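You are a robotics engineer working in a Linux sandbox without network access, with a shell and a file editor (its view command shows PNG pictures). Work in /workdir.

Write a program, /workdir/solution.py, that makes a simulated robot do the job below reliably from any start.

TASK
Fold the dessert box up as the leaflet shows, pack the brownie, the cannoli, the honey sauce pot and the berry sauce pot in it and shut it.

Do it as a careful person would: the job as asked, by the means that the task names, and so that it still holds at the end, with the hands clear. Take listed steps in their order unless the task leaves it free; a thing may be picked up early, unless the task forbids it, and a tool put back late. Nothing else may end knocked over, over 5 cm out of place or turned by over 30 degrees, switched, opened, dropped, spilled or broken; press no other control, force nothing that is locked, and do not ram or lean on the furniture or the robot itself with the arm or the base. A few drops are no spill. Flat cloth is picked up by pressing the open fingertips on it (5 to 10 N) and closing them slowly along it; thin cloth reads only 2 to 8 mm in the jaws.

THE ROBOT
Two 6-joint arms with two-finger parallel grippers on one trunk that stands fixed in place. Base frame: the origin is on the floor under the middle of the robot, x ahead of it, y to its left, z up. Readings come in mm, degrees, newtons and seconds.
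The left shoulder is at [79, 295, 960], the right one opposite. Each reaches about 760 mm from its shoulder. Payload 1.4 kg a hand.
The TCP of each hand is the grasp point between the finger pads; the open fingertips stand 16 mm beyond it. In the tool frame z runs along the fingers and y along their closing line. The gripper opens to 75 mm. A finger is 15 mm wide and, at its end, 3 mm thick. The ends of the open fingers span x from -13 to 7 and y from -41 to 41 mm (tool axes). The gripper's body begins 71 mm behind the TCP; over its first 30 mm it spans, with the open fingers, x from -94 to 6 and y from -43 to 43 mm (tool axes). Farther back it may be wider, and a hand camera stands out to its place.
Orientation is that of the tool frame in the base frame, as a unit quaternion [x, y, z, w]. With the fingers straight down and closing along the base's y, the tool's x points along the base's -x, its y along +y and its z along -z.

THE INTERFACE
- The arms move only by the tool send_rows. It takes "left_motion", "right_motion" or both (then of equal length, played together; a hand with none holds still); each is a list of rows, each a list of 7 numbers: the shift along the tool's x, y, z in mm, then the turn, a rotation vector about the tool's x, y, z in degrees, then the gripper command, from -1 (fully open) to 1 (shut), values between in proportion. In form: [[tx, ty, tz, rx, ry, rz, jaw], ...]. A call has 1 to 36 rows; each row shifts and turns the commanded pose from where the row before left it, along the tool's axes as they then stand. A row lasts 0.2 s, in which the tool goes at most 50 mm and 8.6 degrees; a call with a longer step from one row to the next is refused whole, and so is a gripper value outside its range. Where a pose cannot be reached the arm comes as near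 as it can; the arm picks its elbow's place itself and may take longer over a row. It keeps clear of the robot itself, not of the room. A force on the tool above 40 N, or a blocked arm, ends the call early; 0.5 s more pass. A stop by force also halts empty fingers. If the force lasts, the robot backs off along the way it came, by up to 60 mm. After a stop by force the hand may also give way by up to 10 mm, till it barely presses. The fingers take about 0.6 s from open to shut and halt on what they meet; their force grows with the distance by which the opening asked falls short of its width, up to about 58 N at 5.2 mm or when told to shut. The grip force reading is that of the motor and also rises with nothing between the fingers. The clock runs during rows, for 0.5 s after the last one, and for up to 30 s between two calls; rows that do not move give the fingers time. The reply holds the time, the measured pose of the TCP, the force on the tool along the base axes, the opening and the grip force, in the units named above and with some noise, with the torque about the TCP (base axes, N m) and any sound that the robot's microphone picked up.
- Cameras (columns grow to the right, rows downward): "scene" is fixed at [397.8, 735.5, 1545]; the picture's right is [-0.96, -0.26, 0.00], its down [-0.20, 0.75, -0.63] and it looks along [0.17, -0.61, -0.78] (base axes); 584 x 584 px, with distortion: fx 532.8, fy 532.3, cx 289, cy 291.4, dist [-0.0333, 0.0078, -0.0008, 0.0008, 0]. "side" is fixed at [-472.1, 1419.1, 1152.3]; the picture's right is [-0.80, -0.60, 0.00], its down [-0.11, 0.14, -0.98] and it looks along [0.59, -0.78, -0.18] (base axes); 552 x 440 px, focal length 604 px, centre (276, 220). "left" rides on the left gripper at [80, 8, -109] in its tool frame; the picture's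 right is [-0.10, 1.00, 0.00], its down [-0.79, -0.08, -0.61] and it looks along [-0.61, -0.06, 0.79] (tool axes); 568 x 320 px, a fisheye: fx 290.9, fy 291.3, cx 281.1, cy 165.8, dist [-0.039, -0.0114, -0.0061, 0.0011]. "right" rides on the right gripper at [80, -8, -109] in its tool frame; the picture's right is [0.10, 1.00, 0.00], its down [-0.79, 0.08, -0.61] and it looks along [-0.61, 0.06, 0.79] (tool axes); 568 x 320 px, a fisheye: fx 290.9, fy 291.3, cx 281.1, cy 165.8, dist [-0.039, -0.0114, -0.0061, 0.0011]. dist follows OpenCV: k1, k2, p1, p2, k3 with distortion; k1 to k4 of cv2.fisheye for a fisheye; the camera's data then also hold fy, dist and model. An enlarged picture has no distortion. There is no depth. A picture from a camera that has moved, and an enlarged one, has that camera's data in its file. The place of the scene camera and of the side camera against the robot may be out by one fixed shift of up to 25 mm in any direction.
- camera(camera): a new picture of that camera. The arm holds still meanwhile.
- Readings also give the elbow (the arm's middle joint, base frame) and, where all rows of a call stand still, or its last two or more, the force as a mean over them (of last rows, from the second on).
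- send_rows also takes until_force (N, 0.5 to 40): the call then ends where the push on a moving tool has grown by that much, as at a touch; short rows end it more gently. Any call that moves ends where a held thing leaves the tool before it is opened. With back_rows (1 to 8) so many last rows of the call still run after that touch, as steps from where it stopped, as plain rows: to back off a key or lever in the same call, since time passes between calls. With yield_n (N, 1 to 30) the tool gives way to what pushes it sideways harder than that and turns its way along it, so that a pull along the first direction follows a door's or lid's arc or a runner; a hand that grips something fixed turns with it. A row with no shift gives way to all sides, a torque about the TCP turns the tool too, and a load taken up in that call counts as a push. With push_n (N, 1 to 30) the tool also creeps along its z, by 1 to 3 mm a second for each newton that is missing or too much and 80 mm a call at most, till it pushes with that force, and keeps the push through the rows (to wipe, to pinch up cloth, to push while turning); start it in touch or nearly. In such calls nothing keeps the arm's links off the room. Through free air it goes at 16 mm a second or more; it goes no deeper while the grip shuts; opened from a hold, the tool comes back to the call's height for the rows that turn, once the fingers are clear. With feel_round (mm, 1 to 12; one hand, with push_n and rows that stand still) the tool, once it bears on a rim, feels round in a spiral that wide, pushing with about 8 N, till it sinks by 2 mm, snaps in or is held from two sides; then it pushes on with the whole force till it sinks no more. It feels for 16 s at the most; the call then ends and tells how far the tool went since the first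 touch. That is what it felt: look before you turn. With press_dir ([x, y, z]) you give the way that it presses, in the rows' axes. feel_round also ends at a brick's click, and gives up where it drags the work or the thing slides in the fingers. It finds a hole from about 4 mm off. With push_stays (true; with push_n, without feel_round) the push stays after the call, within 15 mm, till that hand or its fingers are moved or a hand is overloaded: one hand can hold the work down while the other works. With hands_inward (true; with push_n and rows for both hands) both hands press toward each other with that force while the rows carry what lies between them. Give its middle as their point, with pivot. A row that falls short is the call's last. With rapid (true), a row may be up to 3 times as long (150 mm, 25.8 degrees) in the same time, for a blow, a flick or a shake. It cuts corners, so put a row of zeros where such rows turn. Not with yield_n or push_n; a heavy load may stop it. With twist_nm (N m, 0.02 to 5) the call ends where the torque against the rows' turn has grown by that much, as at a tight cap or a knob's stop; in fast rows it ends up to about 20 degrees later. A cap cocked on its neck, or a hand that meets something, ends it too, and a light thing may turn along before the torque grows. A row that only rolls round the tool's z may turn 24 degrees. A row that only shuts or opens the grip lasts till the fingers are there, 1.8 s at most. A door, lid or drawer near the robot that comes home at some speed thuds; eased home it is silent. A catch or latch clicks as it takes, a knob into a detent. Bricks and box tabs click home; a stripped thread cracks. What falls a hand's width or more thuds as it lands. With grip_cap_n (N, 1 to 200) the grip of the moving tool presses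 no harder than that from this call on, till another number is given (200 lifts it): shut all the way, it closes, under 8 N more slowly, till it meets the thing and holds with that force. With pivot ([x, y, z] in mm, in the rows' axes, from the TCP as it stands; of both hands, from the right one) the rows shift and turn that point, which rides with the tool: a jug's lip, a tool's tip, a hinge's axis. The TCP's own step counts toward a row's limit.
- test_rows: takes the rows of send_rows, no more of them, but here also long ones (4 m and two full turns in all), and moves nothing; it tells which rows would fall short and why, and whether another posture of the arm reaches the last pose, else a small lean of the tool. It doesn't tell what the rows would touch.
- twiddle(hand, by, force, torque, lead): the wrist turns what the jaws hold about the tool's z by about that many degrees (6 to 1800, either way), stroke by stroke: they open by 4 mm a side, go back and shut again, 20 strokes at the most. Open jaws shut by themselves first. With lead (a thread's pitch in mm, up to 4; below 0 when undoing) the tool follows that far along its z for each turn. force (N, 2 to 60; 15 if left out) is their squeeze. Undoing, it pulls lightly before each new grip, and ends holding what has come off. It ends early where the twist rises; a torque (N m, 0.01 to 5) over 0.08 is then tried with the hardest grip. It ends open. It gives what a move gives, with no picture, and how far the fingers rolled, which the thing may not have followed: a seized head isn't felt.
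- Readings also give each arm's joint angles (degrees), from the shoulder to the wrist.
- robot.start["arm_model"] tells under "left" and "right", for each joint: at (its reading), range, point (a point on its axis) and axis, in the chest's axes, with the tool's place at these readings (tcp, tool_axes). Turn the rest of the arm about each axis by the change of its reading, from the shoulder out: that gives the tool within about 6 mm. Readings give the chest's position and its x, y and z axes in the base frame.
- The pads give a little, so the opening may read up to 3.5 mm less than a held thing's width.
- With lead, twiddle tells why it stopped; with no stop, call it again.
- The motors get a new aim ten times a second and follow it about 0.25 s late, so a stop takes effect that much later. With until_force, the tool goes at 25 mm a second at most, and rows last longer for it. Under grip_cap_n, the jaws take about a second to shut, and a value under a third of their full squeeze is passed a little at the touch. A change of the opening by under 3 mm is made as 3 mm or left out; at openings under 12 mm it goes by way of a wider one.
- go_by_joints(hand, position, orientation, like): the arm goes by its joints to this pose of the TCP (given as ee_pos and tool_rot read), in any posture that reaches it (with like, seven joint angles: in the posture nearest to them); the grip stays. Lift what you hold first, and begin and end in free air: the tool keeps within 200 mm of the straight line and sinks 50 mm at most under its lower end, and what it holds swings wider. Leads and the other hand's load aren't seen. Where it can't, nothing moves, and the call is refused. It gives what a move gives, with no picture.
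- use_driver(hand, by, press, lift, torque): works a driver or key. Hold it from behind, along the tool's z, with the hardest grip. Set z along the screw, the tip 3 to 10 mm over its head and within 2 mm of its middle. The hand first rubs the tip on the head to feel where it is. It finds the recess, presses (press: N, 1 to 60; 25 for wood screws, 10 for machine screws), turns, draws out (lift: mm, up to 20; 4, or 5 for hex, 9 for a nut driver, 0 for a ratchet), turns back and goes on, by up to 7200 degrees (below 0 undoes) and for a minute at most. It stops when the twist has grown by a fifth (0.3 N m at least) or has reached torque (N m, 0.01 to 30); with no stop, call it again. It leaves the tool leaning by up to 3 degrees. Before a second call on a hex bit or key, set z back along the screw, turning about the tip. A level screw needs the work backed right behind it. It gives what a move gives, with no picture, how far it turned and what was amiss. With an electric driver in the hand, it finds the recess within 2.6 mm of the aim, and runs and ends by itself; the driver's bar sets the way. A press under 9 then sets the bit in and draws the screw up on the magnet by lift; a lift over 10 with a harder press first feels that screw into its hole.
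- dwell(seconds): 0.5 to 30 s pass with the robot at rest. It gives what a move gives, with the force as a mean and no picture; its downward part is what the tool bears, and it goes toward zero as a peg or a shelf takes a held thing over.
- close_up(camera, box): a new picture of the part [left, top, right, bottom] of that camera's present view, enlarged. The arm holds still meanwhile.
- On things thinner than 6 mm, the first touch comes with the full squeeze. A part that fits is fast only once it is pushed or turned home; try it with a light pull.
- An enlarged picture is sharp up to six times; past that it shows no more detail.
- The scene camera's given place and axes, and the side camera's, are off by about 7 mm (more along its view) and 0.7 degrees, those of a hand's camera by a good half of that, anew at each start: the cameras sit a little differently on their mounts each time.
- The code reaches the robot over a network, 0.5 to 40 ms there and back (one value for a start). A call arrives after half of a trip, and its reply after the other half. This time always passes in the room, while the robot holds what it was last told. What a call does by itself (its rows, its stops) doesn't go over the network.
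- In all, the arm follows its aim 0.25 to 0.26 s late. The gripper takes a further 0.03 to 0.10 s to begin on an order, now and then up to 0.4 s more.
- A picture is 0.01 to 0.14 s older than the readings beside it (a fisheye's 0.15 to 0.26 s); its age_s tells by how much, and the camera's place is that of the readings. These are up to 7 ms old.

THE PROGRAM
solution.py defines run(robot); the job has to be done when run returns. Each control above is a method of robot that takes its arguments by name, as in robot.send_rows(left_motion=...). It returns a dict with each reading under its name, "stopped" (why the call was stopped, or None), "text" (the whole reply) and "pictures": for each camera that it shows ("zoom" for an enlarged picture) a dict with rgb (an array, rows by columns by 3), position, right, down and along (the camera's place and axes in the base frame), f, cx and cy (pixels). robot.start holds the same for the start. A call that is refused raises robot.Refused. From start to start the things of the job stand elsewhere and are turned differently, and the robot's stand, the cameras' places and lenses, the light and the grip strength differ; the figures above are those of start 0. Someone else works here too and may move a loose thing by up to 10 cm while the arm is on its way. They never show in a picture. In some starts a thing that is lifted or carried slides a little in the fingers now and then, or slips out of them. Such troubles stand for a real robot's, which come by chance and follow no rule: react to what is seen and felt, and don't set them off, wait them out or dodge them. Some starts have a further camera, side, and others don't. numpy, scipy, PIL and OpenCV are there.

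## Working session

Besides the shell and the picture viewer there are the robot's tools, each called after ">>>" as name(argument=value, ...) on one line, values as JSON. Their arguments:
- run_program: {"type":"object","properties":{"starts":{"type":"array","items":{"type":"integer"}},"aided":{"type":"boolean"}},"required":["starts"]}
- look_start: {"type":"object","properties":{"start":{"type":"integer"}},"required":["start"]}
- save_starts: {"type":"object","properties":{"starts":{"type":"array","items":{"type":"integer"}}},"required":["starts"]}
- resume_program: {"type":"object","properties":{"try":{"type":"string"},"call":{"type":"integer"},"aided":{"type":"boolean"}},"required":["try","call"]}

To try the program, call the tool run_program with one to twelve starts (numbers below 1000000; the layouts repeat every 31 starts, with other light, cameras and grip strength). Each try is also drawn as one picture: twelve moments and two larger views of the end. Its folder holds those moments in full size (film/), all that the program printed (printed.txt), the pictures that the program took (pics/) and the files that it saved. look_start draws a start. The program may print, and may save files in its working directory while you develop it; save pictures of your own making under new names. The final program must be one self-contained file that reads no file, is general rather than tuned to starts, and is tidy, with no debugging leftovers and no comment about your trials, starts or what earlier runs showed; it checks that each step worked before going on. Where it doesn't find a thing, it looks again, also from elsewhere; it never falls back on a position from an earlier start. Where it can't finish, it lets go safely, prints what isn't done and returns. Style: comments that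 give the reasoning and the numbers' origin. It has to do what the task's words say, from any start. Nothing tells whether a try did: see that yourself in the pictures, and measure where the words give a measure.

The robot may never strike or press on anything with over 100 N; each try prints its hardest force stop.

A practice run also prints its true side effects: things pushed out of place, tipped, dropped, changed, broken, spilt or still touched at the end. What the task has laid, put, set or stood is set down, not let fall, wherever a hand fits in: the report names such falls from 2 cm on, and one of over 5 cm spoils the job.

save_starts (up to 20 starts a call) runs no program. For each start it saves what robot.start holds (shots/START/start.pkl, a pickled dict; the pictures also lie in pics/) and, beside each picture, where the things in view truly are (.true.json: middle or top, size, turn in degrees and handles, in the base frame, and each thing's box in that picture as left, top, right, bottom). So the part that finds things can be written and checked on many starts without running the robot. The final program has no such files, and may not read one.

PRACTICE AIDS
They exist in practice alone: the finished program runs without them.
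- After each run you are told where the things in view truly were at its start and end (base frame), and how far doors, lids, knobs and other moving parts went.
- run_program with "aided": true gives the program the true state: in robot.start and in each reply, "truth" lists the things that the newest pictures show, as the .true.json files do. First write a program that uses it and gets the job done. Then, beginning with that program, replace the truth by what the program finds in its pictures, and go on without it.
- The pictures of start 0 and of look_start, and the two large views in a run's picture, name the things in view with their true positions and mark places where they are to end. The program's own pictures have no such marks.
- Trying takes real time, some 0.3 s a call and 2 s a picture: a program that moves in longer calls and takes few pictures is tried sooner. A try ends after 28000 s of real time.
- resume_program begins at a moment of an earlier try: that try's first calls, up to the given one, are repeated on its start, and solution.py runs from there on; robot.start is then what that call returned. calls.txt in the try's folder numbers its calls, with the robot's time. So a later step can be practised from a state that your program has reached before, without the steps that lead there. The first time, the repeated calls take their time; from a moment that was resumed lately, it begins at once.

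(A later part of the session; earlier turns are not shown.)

```bash
cd /workdir; for s in 146 128 138 126 132 134 135 137 139 140 142 144; do echo "=== $s $(( $(stat -c %Y runs/076_start$s/my.txt) - $(stat -c %Y runs/076_start$s/solution.py) ))"; sed -n '/# the left wing/,$p' runs/076_start$s/my.txt | cut -c1-150; done
```

```text
=== 146 8481
# the left wing t916
  site (440,190,28) 19/40 n6
  56 arrange (439,194,29) off(-1,5,1)    
  57 attempt (438,187,30) off(-1,-7,1)  lw=99    call 514 t960
# the right wing t960
  site (420,170,-5) 17/30 n4
  58 release (441,190,30) off(3,2,1)    
  60 arrange (421,176,-4) off(1,7,1)    
  61 attempt (418,176,-5) off(-2,0,-1)  rw=99 h1   call 551 t1015
# lowering the lid t1015
  site (420,230,-26) 12/24 n40
  62 release (413,184,-11) off(-6,-5,-1)    
  64 release (419,230,-26) off(-1,0,0)    
  66 attempt (413,233,-26) off(-6,3,-1)  lid=42    call 581 t1080
# shutting the lid t1080
  68 attempt (401,242,-37) off(-11,9,-10)  lid=91 tuck=87 h1  lead2 call 609 t1123
DONE t1123
=== 128 9029
# the left wing t943
  site (410,150,22) 13/26 n4
  64 arrange (401,155,23) off(-8,5,2)    
  65 attempt (404,150,24) off(3,-4,1)  lw=99 h1   call 567 t991
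# the right wing t991
  site (420,150,-11) 17/32 n4
  66 release (405,150,25) off(1,0,1)    
  68 arrange (419,153,-9) off(0,4,1)    
  69 attempt (416,153,-11) off(-3,0,-2)  rw=101 h1   call 605 t1048
# lowering the lid t1048
  70 release (416,153,-11) off(0,0,0)    
  72 attempt (414,153,-8) off(-2,1,3)  lid=43    call 621 t1077
# shutting the lid t1077
  74 attempt (410,157,-12) off(-4,3,-4)  lid=77 tuck=110 lw=110    call 644 t1117
  [shut_lid -4]
  76 attempt (424,155,-17) off(14,-2,-5)  lid=83 tuck=100 h1   call 675 t1161
DONE t1161
=== 138 7791
# the left wing t865
  55 arrange (431,70,9) off(-1,2,0)    
  56 attempt (429,67,10) off(-2,-3,1)  lw=101 rw=5 h1   call 487 t906
# the right wing t906
  57 release (431,68,11) off(1,1,0)    
  59 arrange (430,68,11) off(1,1,1)    
  60 attempt (430,70,11) off(0,2,0)  rw=100 h1   call 522 t960
# lowering the lid t960
  site (435,110,-20) 12/47 n2
  61 release (429,106,-20) off(-6,-3,0)    
  63 attempt (428,106,-20) off(0,0,0)  lid=41    call 539 t992
# shutting the lid t992
  65 attempt (427,112,-24) off(-1,6,-4)  lid=82 tuck=100 lw=111    call 563 t1031
  66 approach (427,112,-24) off(0,0,0)  tuck=111   
trying again: the lid does not follow the hand
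  67 attempt (401,125,-24) off(-26,13,0)  lid=83 tuck=100    call 579 t1055
  68 approach (401,125,-24) off(0,0,0)  tuck=86   
trying again: the lid does not follow the hand
  69 attempt (377,139,-25) off(-25,13,-1)  lid=82 tuck=99    call 596 t1079
DONE t1079
=== 126 7589
# the left wing t804
  56 arrange (401,68,14) off(-1,3,0)    
  57 attempt (401,68,16) off(0,0,2)  lw=98 h1   call 494 t847
# the right wing t847
  58 release (406,71,16) off(6,3,0)  rw=-7   
  60 arrange (408,71,17) off(8,3,1)    
  [fold_wing -inf]
trying again: no posture keeps clear
  61 attempt (406,71,16) off(-2,0,-1)  rw=2 h1   call 516 t874
  62 attempt (406,73,16) off(0,1,0)  rw=101 h1   call 539 t909
# lowering the lid t909
  site (435,130,-20) 12/70 n7
  63 release (446,131,-19) off(11,1,1)    
  65 attempt (445,132,-19) off(-1,1,0)  lid=43    call 556 t943
# shutting the lid t943
  67 attempt (440,139,-19) off(-4,7,0)  lid=91 tuck=95 h2   call 589 t994
DONE t994
=== 132 6884
# the left wing t715
  48 arrange (395,47,21) off(0,0,0)    
  49 attempt (394,46,23) off(-1,-1,2)  lw=100    call 442 t755
# the right wing t755
  site (420,110,-5) 17/152 n2
  50 release (398,48,24) off(4,2,1)    
  52 arrange (417,109,-4) off(-2,0,0)    
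  53 attempt (416,108,-6) off(-2,-1,-2)  rw=101 h1   call 480 t809
# lowering the lid t809
  site (435,110,-20) 12/143 n2
  54 release (433,107,-20) off(-2,-2,0)    
  56 attempt (432,108,-20) off(-1,1,0)  lid=41    call 499 t843
# shutting the lid t843
  58 attempt (423,117,-22) off(-9,9,-2)  lid=91 tuck=90 h2  lead2 call 530 t892
DONE t892
=== 134 7259
# the left wing t741
  47 arrange (392,48,12) off(-1,0,1)    
  48 attempt (390,47,13) off(-2,-1,1)  lw=101   lead3 call 466 t781
# the right wing t781
  49 release (392,47,14) off(2,1,0)    
  51 arrange (391,48,14) off(1,1,1)    
  52 attempt (392,49,14) off(1,1,0)  rw=107    call 502 t834
# lowering the lid t834
  site (435,110,-20) 12/160 n2
  53 release (433,109,-19) off(-2,-1,1)  tuck=54 rw=96   
  54 approach (433,108,-19) off(0,-1,0)  tuck=64   
  55 attempt (433,108,-19) off(0,0,0)  lid=41    call 519 t867
# shutting the lid t867
  57 attempt (421,117,-22) off(-12,9,-3)  lid=91 tuck=85 lw=76    call 546 t908
DONE t908
=== 135 8274
# the left wing t722
  site (410,70,10) 17/76 n4
  49 arrange (407,75,10) off(-3,5,0)    
  50 attempt (403,70,12) off(-3,-5,2)  lw=101    call 444 t764
# the right wing t764
  51 release (404,69,12) off(1,0,0)    
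  53 arrange (403,71,13) off(-1,2,1)  h1  
  54 attempt (403,70,13) off(0,-1,0)  rw=96   lead5 call 478 t815
# lowering the lid t815
  site (435,110,-20) 12/87 n2
  55 release (432,113,-19) off(-3,4,1)    
  57 attempt (432,112,-19) off(0,-1,0)  lid=15    call 496 t849
  59 attempt (432,112,-19) off(0,0,0)  lid=15    call 509 t869
  site (435,70,-20) 12/69 n1
  60 approach (435,145,-26) off(3,32,-7)    
trying again: the box has been moved
  61 attempt (438,154,-23) off(3,10,2)  lid=17    call 516 t881
  site (435,70,-20) 12/69 n1
  63 release (430,81,-19) off(-5,11,1)  tuck=64   
  65 attempt (451,81,-21) off(22,0,-2)  lid=20    call 541 t924
  site (435,110,-32) 12/73 n1
  67 release (434,105,-32) off(0,-4,0)  tuck=63   
  69 attempt (446,98,-31) off(11,-7,0)  lid=21    call 563 t964
# shutting the lid t964
  71 attempt (444,104,-34) off(-2,7,-3)  lid=83 tuck=99    call 584 t1002
  72 approach (444,104,-34) off(0,0,0)  tuck=109   
trying again: the lid does not follow the hand
  73 attempt (391,123,-31) off(-53,19,3)  lid=76 tuck=101  WIDE  call 598 t1021
trying again: the lid does not follow the hand
  75 attempt (369,140,-33) off(-22,16,-1)  lid=74 tuck=97 lw=119    call 614 t1047
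  76 approach (369,140,-33) off(0,0,0)  rw=73   
trying again: the lid does not follow the hand
  77 attempt (346,156,-35) off(-23,16,-2)  lid=74 tuck=100    call 629 t1069
trying again: the lid does not follow the hand
  79 attempt (314,175,-33) off(-31,18,2)  lid=79 tuck=114 rw=105 h2   call 654 t1102
DONE t1102
=== 137 7652
# the left wing t869
  63 arrange (413,71,2) off(0,3,1)    
  64 attempt (409,71,5) off(-4,0,3)  lw=101 h1   call 527 t913
# the right wing t913
  65 release (409,72,5) off(0,0,0)    
  67 arrange (405,72,5) off(-3,0,0)    
  68 attempt (405,72,5) off(0,0,0)  rw=96 h2  lead2 call 567 t969
# lowering the lid t969
  69 release (404,70,6) off(-1,-2,1)    
  71 attempt (404,70,6) off(0,0,0)  lid=44    call 584 t999
# shutting the lid t999
  73 attempt (382,77,2) off(-22,7,-4)  lid=91 tuck=85 h1  lead3 call 614 t1039
DONE t1039
=== 139 7029
# the left wing t716
  51 arrange (425,73,4) off(0,2,0)    
  52 attempt (422,74,5) off(-3,1,2)  lw=100    call 439 t754
# the right wing t754
  53 release (426,74,6) off(4,0,0)    
  55 arrange (423,75,6) off(1,0,1)    
  56 attempt (424,76,7) off(1,1,0)  rw=100 h1   call 475 t806
# lowering the lid t806
  site (435,110,-20) 12/131 n2
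  57 release (430,107,-20) off(-4,-3,0)    
  59 attempt (428,108,-20) off(-2,2,0)  lid=42    call 492 t838
# shutting the lid t838
  61 attempt (419,119,-20) off(-9,10,0)  lid=88 tuck=95 rw=75 h1   call 519 t882
DONE t882
=== 140 8053
# the left wing t756
  49 arrange (420,67,13) off(0,4,0)    
  50 attempt (418,66,15) off(-3,-1,2)  lw=98 h1   call 482 t798
# the right wing t798
  site (420,130,-11) 17/76 n2
  51 release (422,69,16) off(5,3,1)    
  53 arrange (415,126,-11) off(-5,-3,-1)    
  54 attempt (414,128,-12) off(-1,2,-1)  rw=99    call 519 t850
# lowering the lid t850
  55 release (413,128,-13) off(-1,0,0)    
  57 attempt (410,128,-13) off(-3,0,0)  lid=42    call 536 t880
# shutting the lid t880
  59 attempt (406,135,-15) off(-4,7,-2)  lid=78 tuck=100    call 558 t917
trying again: the lid does not follow the hand
  61 attempt (377,147,-15) off(-29,12,-1)  lid=78 tuck=100    call 575 t941
trying again: the lid does not follow the hand
  63 attempt (347,152,-15) off(-31,5,1)  lid=79 tuck=83    call 594 t968
trying again: the lid does not follow the hand
  65 attempt (318,165,-18) off(-28,13,-3)  lid=78 tuck=99 rw=107 h2   call 619 t1000
  66 approach (319,165,-18) off(0,0,0)  tuck=87 rw=119   
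  !! 625 travel left hand out of reach, approached as far as the arm can: row 6 (row 6: the arm would meet the robot's body; s
trying again: out of reach
  67 attempt (316,167,-19) off(-3,2,-1)  lid=78 tuck=99    call 628 t1011
DONE t1011
=== 142 8075
# the left wing t765
  50 arrange (431,70,0) off(0,4,0)    
  51 attempt (427,69,2) off(-5,-1,1)  lw=103    call 468 t803
# the right wing t803
  52 release (431,72,1) off(4,3,0)    
  54 arrange (430,72,2) off(3,3,0)    
  55 attempt (430,73,2) off(0,1,0)  rw=98 h1   call 505 t855
# lowering the lid t855
  site (435,110,-20) 12/127 n2
  56 release (431,107,-21) off(-3,-3,-1)    
  58 attempt (431,108,-20) off(-1,2,0)  lid=45 tuck=57    call 522 t888
# shutting the lid t888
  60 attempt (429,113,-23) off(-2,5,-2)  lid=79 tuck=98 lw=104    call 545 t927
  61 approach (428,114,-23) off(0,1,0)  lw=123   
trying again: the lid does not follow the hand
  62 attempt (419,118,-22) off(-10,5,0)  lid=79 tuck=99 lw=123    call 561 t949
trying again: the lid does not follow the hand
  64 attempt (371,126,-21) off(-47,9,1)  lid=80 tuck=99  WIDE  call 578 t973
trying again: the lid does not follow the hand
  66 attempt (347,142,-23) off(-24,15,-2)  lid=79 tuck=97    call 595 t1000
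DONE t1000
=== 144 7429
# the left wing t769
  48 arrange (412,93,32) off(-1,2,0)    
  49 attempt (412,90,34) off(0,-3,1)  lw=100 h1   call 457 t811
# the right wing t811
  site (420,110,-5) 17/46 n2
  50 release (414,92,34) off(2,2,0)    
  52 arrange (417,110,-4) off(-3,1,0)    
  !! 486 fold_wing the left forearm leant on something, up to 5 N
  53 attempt (416,110,-5) off(-1,0,-1)  rw=99 h1   call 494 t865
# lowering the lid t865
  site (435,110,-20) 12/48 n2
  54 release (430,105,-20) off(-4,-4,0)    
  56 attempt (424,107,-21) off(-6,2,-1)  lid=44 tuck=59    call 511 t898
# shutting the lid t898
  58 attempt (416,115,-25) off(-8,7,-4)  lid=92 tuck=85 lw=76    call 533 t936
DONE t936
```

```bash
cd /workdir; cat dev/c4_paths.py | sed -n 1,400p | grep -n "def " ; ls runs/076_start128 runs/076_start128/film; ls runs/076_start128/pics | tail -20
```

```text
13:    def __init__(self, arm, wall, side, along, at, height=30):
16:    def __repr__(self):
19:    def pose(self, box, angle=90, press=0, lift=0):
33:    def approach(self, box):
42:    def locate(self, box):
54:def grips(arm, wall, box):
71:def stroke(box, out, option, thumb, angle, gap, press=0, jaw=None):
78:def stroke_path(box, out, thumb, top, option):
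83:def drag_parts(box, place, point, R):
90:def swing_parts(box, option):
92:    def at(plate, flap, force=0, gap=0, shift=0):
102:def over_parts(box, option):
109:    def at(angle, radius, force=0, out=0, up=0, inward=0):
113:    def top(angle, force=0, out=0, up=-34):
123:def hold_path(box, option):
130:def ear_parts(box, arm, wall, option):
135:    def at(angle, force, out=0, y=141):
151:def sweep_parts(box, arm, option):
156:    def at(z, y):
159:    def on(outer, inner, tilt, radius=57, force=2.0):
170:def roll_parts(box, arm, option):
175:    def on(outer, inner, tilt, gap=75, force=0.0, off=0, up=0):
181:    def at(z, tilt, gap, inward, down, t=1.0, jaw=None):
186:    def under(outer, tilt, force=0.0, off=0):
205:def palm(box, arm, y, force, tilt, gap, up=0):
213:def lean_parts(box, arm, loose, option):
216:    def at(angle, force=0.0, off=0):
225:def wing_parts(box, arm, option, firm=1.0):
234:    def at(wing, lid, turned, force=0.0, depth=30, height=58, gap=66, off=4, back=91, jaw=None):
255:def on_flap(box, lid, flap, depth, off):
260:def lower_parts(box, towards, firm=1.0):
264:    def at(lid, flap, off=0, inward=0.0, onward=0.0):
274:def back_stop(box, option, off=0, force=0.0, up=0):
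284:def shut_parts(box, option):
288:    def hand(tilt):
291:    def at(lid, flap, inward=0.0, onward=0.0, off=0, tilt=30):
294:    def top(lid, force, tilt=10, gap=75, up=0):
runs/076_start128:
calls.txt
film
film.png
log.pkl
my.txt
pics
printed.txt
see001.pkl
see002.pkl
see003.pkl
see004.pkl
see005.pkl
see006.pkl
see007.pkl
see008.pkl
see009.pkl
see010.pkl
see011.pkl
see012.pkl
see013.pkl
see014.pkl
see015.pkl
see016.pkl
see017.pkl
see018.pkl
see019.pkl
see020.pkl
see021.pkl
see022.pkl
see023.pkl
see024.pkl
see025.pkl
see026.pkl
see027.pkl
see028.pkl
see029.pkl
see030.pkl
see031.pkl
see032.pkl
see033.pkl
see034.pkl
see035.pkl
see036.pkl
see037.pkl
see038.pkl
see039.pkl
see040.pkl
see041.pkl
see042.pkl
see043.pkl
see044.pkl
see045.pkl
see046.pkl
see047.pkl
see048.pkl
see049.pkl
see050.pkl
see051.pkl
see052.pkl
see053.pkl
see054.pkl
see055.pkl
see056.pkl
see057.pkl
see058.pkl
see059.pkl
see060.pkl
see061.pkl
see062.pkl
see063.pkl
see064.pkl
see065.pkl
see066.pkl
see067.pkl
see068.pkl
see069.pkl
see070.pkl
see071.pkl
see072.pkl
see073.pkl
see074.pkl
see075.pkl
see076.pkl
solution.py
state.pkl
table.png

runs/076_start128/film:
00_0s.png
01_36s.png
02_74s.png
03_115s.png
04_193s.png
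05_299s.png
06_370s.png
07_511s.png
08_706s.png
09_873s.png
10_1019s.png
11_1171s.png
697_zoom.json
697_zoom.png
699_zoom.json
699_zoom.png
700_zoom.json
700_zoom.png
722_zoom.json
722_zoom.png
723_zoom.json
723_zoom.png
724_zoom.json
724_zoom.png
725_zoom.json
725_zoom.png
727_left.json
727_left.png
728_zoom.json
728_zoom.png
729_zoom.json
729_zoom.png
```

```bash
cd /workdir; sed -n '/^def lower_parts/,$p' dev/c4_paths.py; sed -n '/def plan_lower/,$p' dev/c6_job.py
```

```text
def lower_parts(box, towards, firm=1.0):
    """A fingertip at the root of the tuck flap brings the lid down to 68 degrees; it rests at 38.
    It pushes mostly towards the lid's hinge, which keeps it from sliding and the box in place.
    While that is mostly downwards, it may push `firm` times as hard."""
    def at(lid, flap, off=0, inward=0.0, onward=0.0):
        return box.pose(on_flap(box, lid, flap, 12, 4 + off), leaning(towards, 40), 0, None,
                        rot(-Y, lid + 8) @ [-onward, 0, -inward * np.interp(lid, [26, 60], [firm, 1])])
    lid, flap = box.angles['lid'], box.angles['flap']
    way = [(14, 74, 0, 7, 1.5), (26, 74, 0, 7, 2), (38, 74, 0, 6, 2), (50, 72, 0, 5, 2), (60, 72, 0, 4, 2), (68, 72, 0, 3.5, 2)]
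    return [[at(lid, flap, 40)], [at(lid, flap, 14)],
            [at(lid, flap), at(lid + 1, flap, 0, 6)], [at(lid + 3, 70, 0, 7, 0.5)] + [at(*v) for v in way if v[0] > lid + 3],
            [at(60, 68, 0, 2, 1), at(48, 68, 0, 1, 0.5), at(42, 68, 8), at(35, 68, 30)]]


def back_stop(box, option, off=0, force=0.0, up=0):
    """The shut fingers stand behind the back wall, touching it at its middle."""
    R, balls = leaning(*option), hand_balls(0, -1)
    centres = np.array([65.4, 0, 42]) + balls[:, :3] @ R.T
    behind_wall = (centres[:, 2] - balls[:, 3] / 2 < 66) & (centres[:, 1] > -104)
    depth = np.where(behind_wall, 65.4 + balls[:, 3] - centres[:, 0], -99)
    first = depth.argmax()
    return box.pose([65.4 + depth[first] + off, -centres[first, 1] - 5, 42 + up], R, 0, None, -force * X)


def shut_parts(box, option):
    """The near pad folds the tuck flap under to 115 degrees, leads it in behind the front wall,
    and the far fingertip presses the lid home. The jaws open bit by bit as that takes over. At the
    end the hand rises clear of a lid that may spring up again."""
    def hand(tilt):
        return rot(-Y, tilt) @ rot(X, option[1]) @ astride(-X, 0, option[0])

    def at(lid, flap, inward=0.0, onward=0.0, off=0, tilt=30):
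        return box.pose(on_flap(box, lid, flap, 40, off), hand(tilt), 55, -X, rot(-Y, lid + 17) @ [-onward, 0, -inward])

    def top(lid, force, tilt=10, gap=75, up=0):
        return box.pose(np.array([64, 0, 65.4 + up]) + rot(-Y, lid) @ [3, 0, 75], hand(tilt), gap, X, -force * Z)
    lid, flap = min(box.angles['lid'], 57), box.angles['flap']
    return [[at(lid, flap, off=55)], [at(lid, flap, off=16)], [at(lid, flap), at(lid, 80, 2.5)], [at(lid + 2, 98, 5)],
            [at(lid + 4, 115, 8)], [at(lid + 6, 115, 8, 0.5)], [at(max(lid + 6, 56), 115, 8, 1)], [at(63, 115, 8, 1.5)],
            [at(69, 112, 7.5, 2, tilt=27)], [top(73, 8, 17, 60), top(76, 8, 10, 67), top(80, 8, 8)], [top(90, 14)],
            [top(90, 0), top(90, 0, up=60), top(90, 0, up=135)]]
    def plan_lower(self, box):
        return self.choose(self.left, [(abs(a + 30) / 10, a) for a in (-15, -30, -45)], lambda a: ends(lower_parts(box, a)))

    def plan_shut(self, box):
        """Plans of the left hand for the flap, and of the right for backing the box."""
        work = self.choose(self.left, [(abs(a + 20) / 10, (k, a)) for k in (1, -1) for a in (-15, -30)], lambda o: ends(shut_parts(box, o)))
        if work.score < -30:
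            return work, work
        options = [(abs(towards - 105) / 15 + abs(tilt - 45) / 15 + abs(roll + 45) / 45, (towards, tilt, roll))
                   for towards in (90, 75, 105) for tilt in (30, 45, 60) for roll in (0, 45, -45)]
        return work, self.choose(self.right, options, lambda o: [back_stop(box, o, 25, up=38), back_stop(box, o, 15), back_stop(box, o, 0, 5)],
                                 Sweep(self.left, work.sweep.steps[1:10]), [box], ['lid', 'right wing', 'right outer'])

    def arrange_for_lid(self):
        def work(box, _):
            plans = [self.plan_lower(box)] if box.angles['lid'] < 28 else []
            return min(plans + list(self.plan_shut(box.folded({'lid': max(38, box.angles['lid'])}))), key=lambda plan: plan.score)
        self.arrange(FOR_SHUTTING, work)

    def lower_lid(self):
        self.arrange_for_lid()
        arm = self.left
        firm = min(1.25 + 0.4 * len(self.places), 2.2)      # a fingertip that has skimmed off presses harder
        above, over, (touch, press), down, away = lower_parts(self.box, self.best(self.plan_lower(self.box)), firm)
        self.park(self.right)
        self.approach(arm, above[0])
        self.move({arm: over}, 100)
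        self.settle(arm, 3)
        self.move({arm: [touch]}, 60)
        self.bear(arm, press, 1)
        self.move({arm: down}, 60)
        self.dwell(4)
        self.move({arm: away}, 80)
        self.expect({'lid': 38, 'flap': 68})

    def shut_lid(self):
        left, right, box = *self.arms, self.box
        work, stop = self.plan_shut(box)
        parts, behind = shut_parts(box, self.best(work)), partial(back_stop, box, self.best(stop))
        self.approach(right, behind(25, up=38))
        self.move({right: [behind(15)]}, 100)
        self.settle(right, 3)
        self.move({right: [behind(4)]}, 50)
        self.travel(left, parts[0][0])
        self.move({left: parts[1]}, 100)
        self.settle(left)
        onward, extra = box.R @ rot(-Y, 62) @ X, np.zeros(6)
        for part, force in zip(parts[2:9], (0.5, 2.5, 5, 5, 5, 5, 5)):
            self.move({left: [(*step[:3], step[3] + extra) for step in part], right: [behind(0, force)]}, 50, wait=1)
            if left.miss() > 24:        # more force would tip the box over
                raise Failed('the lid does not follow the hand')
            extra[:3] += 0.6 * onward * (left.missing() @ onward)
        self.move({left: parts[9], right: [behind(), behind(12)]}, 50)
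        self.move({left: parts[10]}, 50)
        self.dwell(5)
        self.move({left: parts[11]}, 80)
        self.move({right: [behind(25, up=38)]}, 100)
        self.expect({'lid': 90, 'flap': 90, 'left wing': 92, 'right wing': 92})

    # ------------------------------------------------------------ all of it

    def steps(self):
        """What is to be done, in order: each as its name and a function."""
        step = partial(partial, self.until)
        yield 'finding the blank', step(lambda _: self.table, self.look_round)
        yield 'the front wall', step(self.folds('front', 38), self.raise_front, 'front', tries=10)
        yield 'the tuck flap', step(self.folds('flap', 52), self.raise_flap, 'flap', tries=8)
        yield 'the back wall', step(self.folds('back', 88), self.raise_back, 'back', 'left back ear', 'right back ear')
        for arm in self.arms[::-1]:
            yield 'the %s wall' % arm.name, partial(self.fold_side, arm)
        yield 'leaning the lid back', self.make_room
        for name in WARES:
            yield 'packing the ' + name, step(lambda _, name=name: name in self.packed, partial(self.pack, name))
        for arm in self.arms:
            yield 'the %s wing' % arm.name, step(self.folds(arm.name + ' wing', 94), partial(self.fold_wing, arm), arm.name + ' wing')
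        yield 'lowering the lid', step(self.folds('lid', 28), self.lower_lid, 'lid')
        yield 'shutting the lid', step(self.folds('lid', 85), self.shut_lid, 'lid', 'flap')

    def finish(self):
        """Let go of everything and take the hands away."""
        for action in (self.release, self.free_hands, partial(self.park, self.left), partial(self.park, self.right)):
            try:
                action()
            except (Failed, self.robot.Refused) as why:
                print('taking the hands away:', why)


def run(robot):
    job = Job(robot)
    steps = list(job.steps())
    for i, (name, step) in enumerate(steps):
        try:
            step()
        except (Failed, robot.Refused) as why:
            print('Stopped (%s). Not done: %s.' % (why, ', '.join(name for name, _ in steps[i:])))
            break
    else:
        print('The box is folded, packed and shut.')
    job.finish()
```

View /workdir/runs/076_start128/film.png

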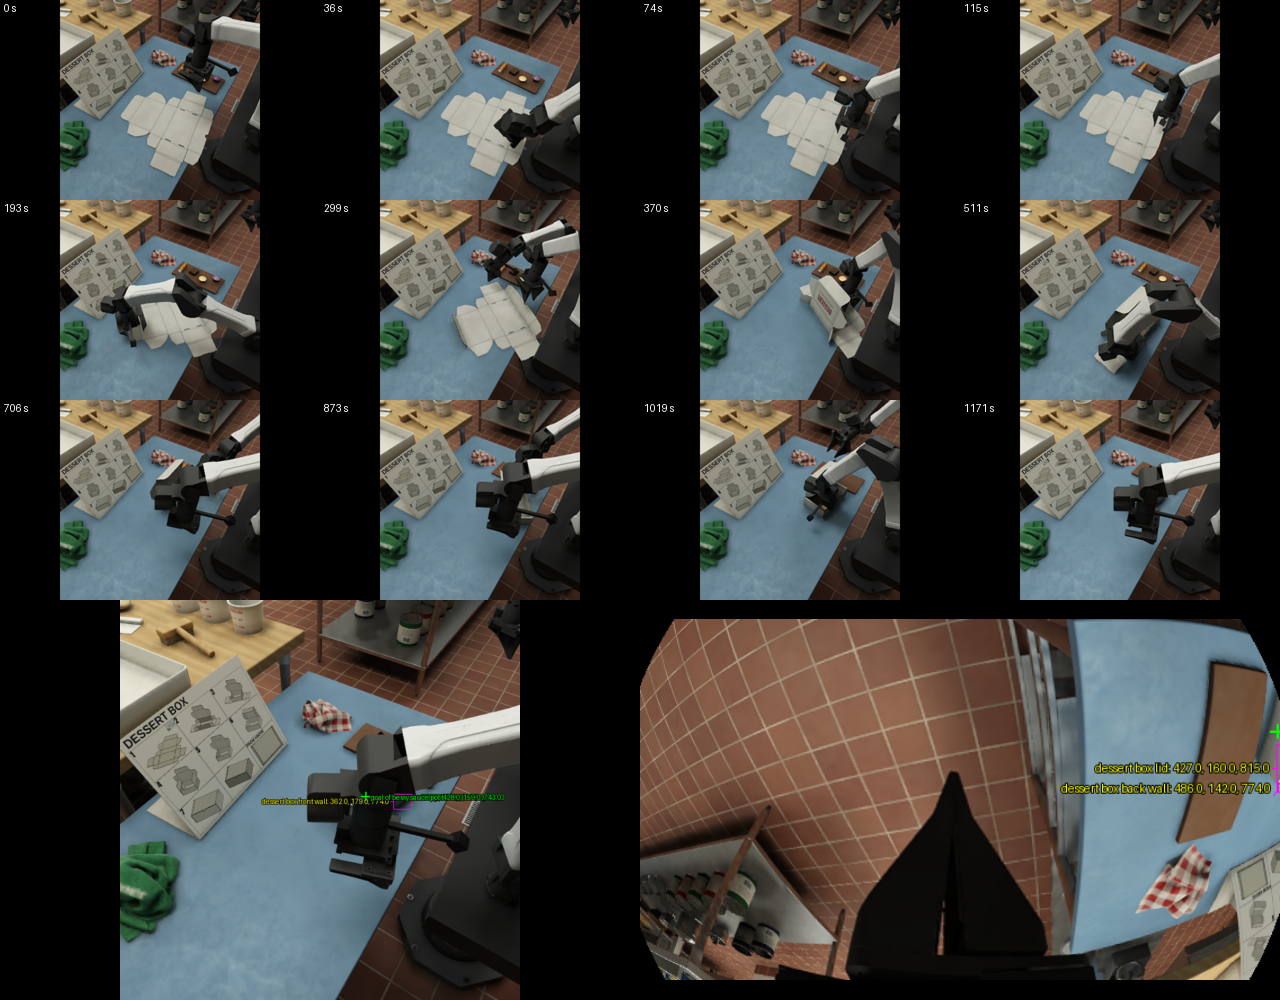

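```bash
cd /workdir; for s in 128 138 135 140 142 126; do echo == $s; grep -n -i -E "shut|lower|lid" runs/076_start$s/my.txt | tail -14 | cut -c1-260; ls runs/076_start$s/pics | grep png | tail -32 | tr '\n' ' '; echo; done; cat dev/dbg.py | head -120
```

```text
== 128
45:# leaning the lid back t680
46:  36 attempt (445,173,0) off(1,-1,0)  lid=-11    call 354 t697
96:# lowering the lid t1048
98:  72 attempt (414,153,-8) off(-2,1,3)  lid=43    call 621 t1077
99:# shutting the lid t1077
100:  74 attempt (410,157,-12) off(-4,3,-4)  lid=77 tuck=110 lw=110    call 644 t1117
101:  [shut_lid -4]
102:  76 attempt (424,155,-17) off(14,-2,-5)  lid=83 tuck=100 h1   call 675 t1161
617_zoom.png 618_zoom.png 621_zoom.png 622_zoom.png 625_zoom.png 626_zoom.png 634_zoom.png 635_zoom.png 652_zoom.png 653_zoom.png 655_right.png 656_zoom.png 657_zoom.png 660_zoom.png 661_zoom.png 664_zoom.png 665_zoom.png 673_zoom.png 674_zoom.png 676_zoom.png 677_zoom.png 696_zoom.png 697_zoom.png 699_zoom.png 700_zoom.png 722_zoom.png 723_zoom.png 724_zoom.png 725_zoom.png 727_left.png 728_zoom.png 729_zoom.png 
== 138
19:  15 approach (393,38,62) off(-9,-12,4)  B=59 lid=-17 rw=-22  WIDE 
21:  16 attempt (393,40,62) off(0,2,0)  B=43 lid=-5 tuck=68 lbe=-1 rbe=-2 rw=1 h2  lead4 call 145 t313
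44:# leaning the lid back t671
45:  36 attempt (425,211,-3) off(0,-2,0)  lid=-11 rw=1    call 337 t688
77:# lowering the lid t960
80:  63 attempt (428,106,-20) off(0,0,0)  lid=41    call 539 t992
81:# shutting the lid t992
82:  65 attempt (427,112,-24) off(-1,6,-4)  lid=82 tuck=100 lw=111    call 563 t1031
84:trying again: the lid does not follow the hand
85:  67 attempt (401,125,-24) off(-26,13,0)  lid=83 tuck=100    call 579 t1055
87:trying again: the lid does not follow the hand
88:  69 attempt (377,139,-25) off(-25,13,-1)  lid=82 tuck=99    call 596 t1079
532_left.png 533_zoom.png 534_zoom.png 537_zoom.png 538_zoom.png 541_zoom.png 542_zoom.png 548_zoom.png 549_zoom.png 565_zoom.png 566_zoom.png 568_right.png 569_zoom.png 570_zoom.png 575_zoom.png 576_zoom.png 578_zoom.png 579_zoom.png 587_zoom.png 588_zoom.png 590_zoom.png 591_zoom.png 611_zoom.png 612_zoom.png 614_zoom.png 615_zoom.png 628_zoom.png 629_zoom.png 631_zoom.png 632_zoom.png 645_zoom.png 646_zoom.png 
== 135
73:  59 attempt (432,112,-19) off(0,0,0)  lid=15    call 509 t869
77:  61 attempt (438,154,-23) off(3,10,2)  lid=17    call 516 t881
80:  65 attempt (451,81,-21) off(22,0,-2)  lid=20    call 541 t924
83:  69 attempt (446,98,-31) off(11,-7,0)  lid=21    call 563 t964
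84:# shutting the lid t964
85:  71 attempt (444,104,-34) off(-2,7,-3)  lid=83 tuck=99    call 584 t1002
87:trying again: the lid does not follow the hand
88:  73 attempt (391,123,-31) off(-53,19,3)  lid=76 tuck=101  WIDE  call 598 t1021
89:trying again: the lid does not follow the hand
90:  75 attempt (369,140,-33) off(-22,16,-1)  lid=74 tuck=97 lw=119    call 614 t1047
92:trying again: the lid does not follow the hand
93:  77 attempt (346,156,-35) off(-23,16,-2)  lid=74 tuck=100    call 629 t1069
94:trying again: the lid does not follow the hand
95:  79 attempt (314,175,-33) off(-31,18,2)  lid=79 tuck=114 rw=105 h2   call 654 t1102
604_zoom.png 605_zoom.png 607_zoom.png 608_zoom.png 615_zoom.png 616_zoom.png 618_zoom.png 619_zoom.png 637_zoom.png 638_zoom.png 640_zoom.png 641_zoom.png 651_zoom.png 652_zoom.png 654_zoom.png 655_zoom.png 668_zoom.png 669_zoom.png 671_zoom.png 672_zoom.png 683_zoom.png 684_zoom.png 686_zoom.png 687_zoom.png 701_zoom.png 702_zoom.png 704_right.png 705_zoom.png 706_zoom.png 708_left.png 709_zoom.png 710_zoom.png 
== 140
35:# leaning the lid back t561
36:  31 attempt (442,214,-1) off(0,0,0)  lid=-12    call 319 t578
68:# lowering the lid t850
70:  57 attempt (410,128,-13) off(-3,0,0)  lid=42    call 536 t880
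71:# shutting the lid t880
72:  59 attempt (406,135,-15) off(-4,7,-2)  lid=78 tuck=100    call 558 t917
73:trying again: the lid does not follow the hand
74:  61 attempt (377,147,-15) off(-29,12,-1)  lid=78 tuck=100    call 575 t941
75:trying again: the lid does not follow the hand
76:  63 attempt (347,152,-15) off(-31,5,1)  lid=79 tuck=83    call 594 t968
77:trying again: the lid does not follow the hand
78:  65 attempt (318,165,-18) off(-28,13,-3)  lid=78 tuck=99 rw=107 h2   call 619 t1000
82:  67 attempt (316,167,-19) off(-3,2,-1)  lid=78 tuck=99    call 628 t1011
572_zoom.png 573_zoom.png 576_zoom.png 577_zoom.png 585_zoom.png 586_zoom.png 588_zoom.png 589_zoom.png 608_zoom.png 609_zoom.png 611_zoom.png 612_zoom.png 625_zoom.png 626_zoom.png 629_zoom.png 630_zoom.png 645_zoom.png 646_zoom.png 648_zoom.png 649_zoom.png 662_zoom.png 663_zoom.png 666_right.png 667_zoom.png 668_zoom.png 670_left.png 671_zoom.png 672_zoom.png 674_zoom.png 675_zoom.png 680_zoom.png 681_zoom.png 
== 142
40:# leaning the lid back t591
41:  32 attempt (424,72,1) off(0,1,0)  lid=-16    call 328 t608
75:# lowering the lid t855
78:  58 attempt (431,108,-20) off(-1,2,0)  lid=45 tuck=57    call 522 t888
79:# shutting the lid t888
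80:  60 attempt (429,113,-23) off(-2,5,-2)  lid=79 tuck=98 lw=104    call 545 t927
82:trying again: the lid does not follow the hand
83:  62 attempt (419,118,-22) off(-10,5,0)  lid=79 tuck=99 lw=123    call 561 t949
84:trying again: the lid does not follow the hand
85:  64 attempt (371,126,-21) off(-47,9,1)  lid=80 tuck=99  WIDE  call 578 t973
86:trying again: the lid does not follow the hand
87:  66 attempt (347,142,-23) off(-24,15,-2)  lid=79 tuck=97    call 595 t1000
522_zoom.png 525_zoom.png 526_zoom.png 534_zoom.png 535_zoom.png 551_zoom.png 552_zoom.png 554_right.png 555_zoom.png 556_zoom.png 562_zoom.png 563_zoom.png 565_zoom.png 566_zoom.png 573_zoom.png 574_zoom.png 576_zoom.png 577_zoom.png 597_zoom.png 598_zoom.png 600_zoom.png 601_zoom.png 613_zoom.png 614_zoom.png 616_zoom.png 617_zoom.png 631_zoom.png 632_zoom.png 634_zoom.png 635_zoom.png 648_zoom.png 649_zoom.png 
== 126
36:# leaning the lid back t574
37:  30 attempt (440,134,-1) off(1,0,0)  lid=-16    call 309 t590
89:# lowering the lid t909
92:  65 attempt (445,132,-19) off(-1,1,0)  lid=43    call 556 t943
93:# shutting the lid t943
94:  67 attempt (440,139,-19) off(-4,7,0)  lid=91 tuck=95 h2   call 589 t994
549_zoom.png 550_zoom.png 553_zoom.png 554_zoom.png 561_zoom.png 562_zoom.png 563_zoom.png 564_zoom.png 566_right.png 567_zoom.png 568_zoom.png 587_zoom.png 588_zoom.png 590_right.png 591_zoom.png 592_zoom.png 597_zoom.png 598_zoom.png 601_zoom.png 602_zoom.png 609_zoom.png 610_zoom.png 612_zoom.png 613_zoom.png 635_zoom.png 636_zoom.png 638_right.png 639_zoom.png 640_zoom.png 642_left.png 643_zoom.png 644_zoom.png 


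# ================================================================ development harness
import pickle, os, time, glob, sys, traceback
np.set_printoptions(precision=1, suppress=True, linewidth=200)
SH={'front wall':'F','back wall':'B','right front ear':'rfe','left front ear':'lfe','right back ear':'rbe','left back ear':'lbe','right outer wall':'rO','left outer wall':'lO','right wall top':'rT','left wall top':'lT','right inner wall':'rI','left inner wall':'lI','lid':'lid','tuck flap':'tuck','right lid wing':'rw','left lid wing':'lw'}
LONG={'F':'front','B':'back','lid':'lid','tuck':'flap'}
for n in ('left','right'): LONG.update({n[0]+k:n+' '+v for k,v in dict(fe='front ear',be='back ear',O='outer',T='top',I='inner',w='wing').items()})
SHORT={v:k for k,v in LONG.items()}
import builtins
def print(*a,**k):
    with open('my.txt','a') as f: builtins.print(*a,file=f)
def startno(): return int((['0']+re.findall(r'start(\d+)',os.getcwd()))[-1])
def pack_view(v):
    d={k:x for k,x in v.__dict__.items() if k not in('smooth','arm','rgb') and not k.startswith('_')}; d['png']=cv2.imencode('.png',v.rgb)[1]
    if hasattr(v,'arm'): d['name']=v.arm.name
    return d
class Proxy:
    def __init__(s,robot): s.r=robot; s.n=0; s.start=robot.start; s.Refused=robot.Refused; s.things={}; s.angles={}; s.when={}; s.log=[]; s.t=robot.start.get('time_s',0); s.job=None; s.take(robot.start)
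    def take(s,r):
        for t in r.get('truth',[]):
            s.things[t['name']]=t
            if 'now' in t and t['name'][12:] in SH: k=LONG[SH[t['name'][12:]]]; s.angles[k]=t['now']; s.when[k]=s.n
    def __getattr__(s,k):
        f=getattr(s.r,k)
        def g(**kw):
            if s.t>1180: raise RuntimeError('cut at 1180 s')
            s.n+=1; r=f(**kw); s.take(r); s.t=r.get('time_s',s.t)
            if 'left_ee_pos' in r and s.job:
                fr=sys._getframe(1); names=[]
                while fr: names.append((fr.f_code.co_name,fr.f_lineno)); fr=fr.f_back
                where=[n for n in names if n[0] not in('send','move','swing','push','dwell','settle')][:2]; b=s.things.get('dessert box',{})
                s.log.append(dict(n=s.n,t=s.t,where=where,angles=dict(s.angles),box=(*b.get('centre',()),b.get('yaw',0)+90,b.get('tilt')),believed=s.job.box and s.job.box.place,bangles=s.job.box and s.job.box.angles,bwares=dict(s.job.wares),T=s.job.T,
                    wares={k:(*s.things[k]['centre'],s.things[k]['yaw'],s.things[k].get('tilt')) for k in WARES if k in s.things},
                    r={k:v for k,v in r.items() if k not in('pictures','truth','text')},arms={a.name:(a.goal,a.force,a.gap,a.errors) for a in s.job.arms}))
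                extra=[x for x in r['text'].split('\n') if x and not x.startswith(('left_','right_','chest','time_s','left joints','right joints','stops so far','truth'))]
                if extra: print('  !!',s.n,where[0][0],*[e[:110] for e in extra])
            return r
        return g
class Lab(Job):
    TRUTH=True; DATA=True; STOP=None
    def __init__(s,robot):
        s.no=startno(); px=Proxy(robot); s.index=0; s.T=np.zeros(3); s.count=0; s.aided='truth' in robot.start
        if px.t>0.01:
            fs=[f for f in sorted(glob.glob('/workdir/dev/ck/%d_*.pkl'%s.no),key=os.path.getmtime) if abs(float(f.split('_')[-1][:-4])-px.t)<0.3]
            ck=pickle.load(open(fs[-1],'rb')); cur=px.start; px.start=ck.pop('start'); Job.__init__(s,px); s.reply=cur; px.n=ck.pop('n'); px.angles={**ck.pop('true_angles'),**px.angles}
            for a in s.arms: a.__dict__.update(ck.pop(a.name)); a.read(cur)
            s.box=Box(*ck.pop('box')); s.table=Table.__new__(Table); s.table.__dict__.update(ck.pop('table')); g=ck.pop('grip')
            if g: s.grip=Grip.__new__(Grip); s.grip.__dict__.update(g); s.grip.arm=getattr(s,g['arm'])
            s.__dict__.update(ck)
        else: Job.__init__(s,px)
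        px.job=s
    def state(s):
        ck={k:v for k,v in s.__dict__.items() if k not in('robot','left','right','arms','reply','fixed','box','table','grip','aided','no') and not k.startswith('_')}
        ck.update(n=s.robot.n,true_angles=s.robot.angles,box=(s.box.place,s.box.angles),table=s.table and s.table.__dict__,grip=s.grip and {**s.grip.__dict__,'arm':s.grip.arm.name},**{a.name:dict(a.__dict__) for a in s.arms})
        return ck
    def mark(s):
        pickle.dump({**s.state(),'start':s.robot.start},open('state.pkl','wb')); pickle.dump(s.robot.log,open('log.pkl','wb'))
        return 'call %d t%.0f'%(s.robot.n,s.robot.t)
    def ours(s,xy,yaw): return (*(rot(Z,s.T[2])@(np.array([*xy[:2],TABLE])-MIDDLE)+MIDDLE)[:2]+s.T[:2],yaw+s.T[2])
    def true_box(s):
        b=s.robot.things['dessert box']; return Box(s.ours(b['centre'],b['yaw']+90),{**s.box.angles,**{k:v for k,v in s.robot.angles.items() if s.robot.when.get(k,-9)>=s._n0}})
    def true_ware(s,name):
        t=s.robot.things[name]; x,y,yaw=s.ours(t['centre'],t['yaw']); return np.array([x,y,t['foot_top_z'][0]]),yaw
    def record(s,kind,views,**more):
        if not s.DATA: return
        st=s.state(); st.pop('table'); s.count+=1
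        pickle.dump(dict(kind=kind,views=[pack_view(v) for v in views],state=st,things=dict(s.robot.things),age={k:s.robot.n-v for k,v in s.robot.when.items()},**more),open('see%03d.pkl'%s.count,'wb'))
    def look_round(s):
        t=time.process_time(); Job.look_round(s)
        if s.aided:
            b=s.robot.things['dessert box']; s.T=np.array([0,0,s.box.place[2]-b['yaw']-90.]); s.T[:2]=s.box.place[:2]-s.ours(b['centre'],0)[:2]
        print('found',s.box.place,'T',s.T,'edge',s.table.edge,list(s.mounts),'cpu %.0f'%(time.process_time()-t))
        cv2.imwrite('table.png',np.uint8(np.clip(s.table.field*2+100,0,255))[::-1,::-1])
    def survey(s,arm,postures,views):
        Job.survey(s,arm,postures,views)
        if len(views)>3: s.record('survey',views)
    def evidence(s,view): s._views.append(view); return Job.evidence(s,view)
    def sense(s,moved=(),stay=False):
        s._n0=s.robot.n; prior=s.box; s._views=[]; t=time.process_time(); fits=[]; g=globals(); real=g['fit_box']
        def spy(*a): out=real(*a); fits.append((a,out)); return out
        g['fit_box']=spy
        try: Job.sense(s,moved,stay)
        finally: g['fit_box']=real
        (ev,_,_,loose,*wide),(_,leads)=fits[-1]; box=s.box; true=s.true_box() if s.aided else box; who=sys._getframe(1).f_code.co_name; fresh=lambda k:s.robot.when.get(k,-9)>=s.robot.n-len(s.mounts)
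        s.box=prior; s.record('sense',[e.view for e in ev],creases=list(moved),loose=loose,true=(true.place,true.angles),got=(box.place,box.angles)); s.box=box
        def bend(b,k): return b.angles[k]+(b.angles[k.replace('inner','top')] if 'inner' in k else 0)
        show=[k for k in PANELS if k!='floor' and 'top' not in k and (k.replace('inner','outer') in moved or abs(bend(box,k)-bend(prior,k))>9 or fresh(k) and abs(bend(true,k)-bend(box,k))>9)]
        err=box.place-true.place; off=box.place-prior.place
        if who!='approach' or show or np.abs(err).max()>4 or np.abs(off).max()>6:
            print(' ',s.count,who,'(%d,%d,%d)'%tuple(box.place),'off(%d,%d,%d)'%tuple(off.round()),'ERR(%d,%d,%d)'%tuple(err.round()) if np.abs(err*[1,1,2]).max()>4 else '',
              *['%s=%.0f%s'%(SHORT[k],bend(box,k),'[%.0f%s]'%(bend(true,k),'?'*(not fresh(k))) if abs(bend(true,k)-bend(box,k))>6 else '') for k in show],
              'h%d'%(len(ev)-len(s.mounts))*(len(ev)>len(s.mounts)),'WIDE'*len(wide),'lead%.0f'%min(leads.values())*bool(min(leads.values())<5),*([s.mark()] if who=='attempt' else []))
    def spot(s,name,view,*a):
        res=[]; g=globals(); real=g['find_ware']
        def spy(*a): out=real(*a); res.append(out); return out
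        g['find_ware']=spy
        try: ok=Job.spot(s,name,view,*a)
        finally: g['find_ware']=real
        sc,foot,yaw=res[-1]; true=s.true_ware(name) if s.aided and name in s.robot.things else (foot,yaw); m=90 if name=='brownie' else 180
        if getattr(s,'_last',None) is not view: s._last=view; s.record('find',[view],name=name,true={k:s.true_ware(k) for k in WARES if s.aided and k in s.robot.things})
        print('   spot',s.count,name[:5],view.name,'%.2f'%sc,'' if ok else 'NO',foot is not None and (foot-true[0]*s.aided).round(),'' if 'pot' in name or foot is None else round((yaw-true[1]+m/2)%m-m/2))
        return ok
    def site(s,liked,rate):
        sc={}
        def r(b): v=rate(b); sc[tuple(b.place)]=v[0]; return v
        out=Job.site(s,liked,r)
        if np.abs(out[0]-s.box.place).max()>1: print('  site (%d,%d,%d) %.0f/%.0f n%d'%(*out[0],sc[tuple(out[0])],s.table.room_for(s.box.at(out[0])),len(sc)))
        return out
    def best(s,plan):
        if plan.score<0: print('  [%s %.0f]'%(sys._getframe(1).f_code.co_name,plan.score))
        return Job.best(s,plan)
def run(robot):
    job=LAB(robot); steps=list(job.steps())
    try:
        for job.index in range(job.index,len(steps)):
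            name,step=steps[job.index]
            if job.STOP==name: return
            print('#',name,'t%.0f'%job.robot.t,flush=True); step()
        print('DONE t%.0f'%job.robot.t); job.finish()
```

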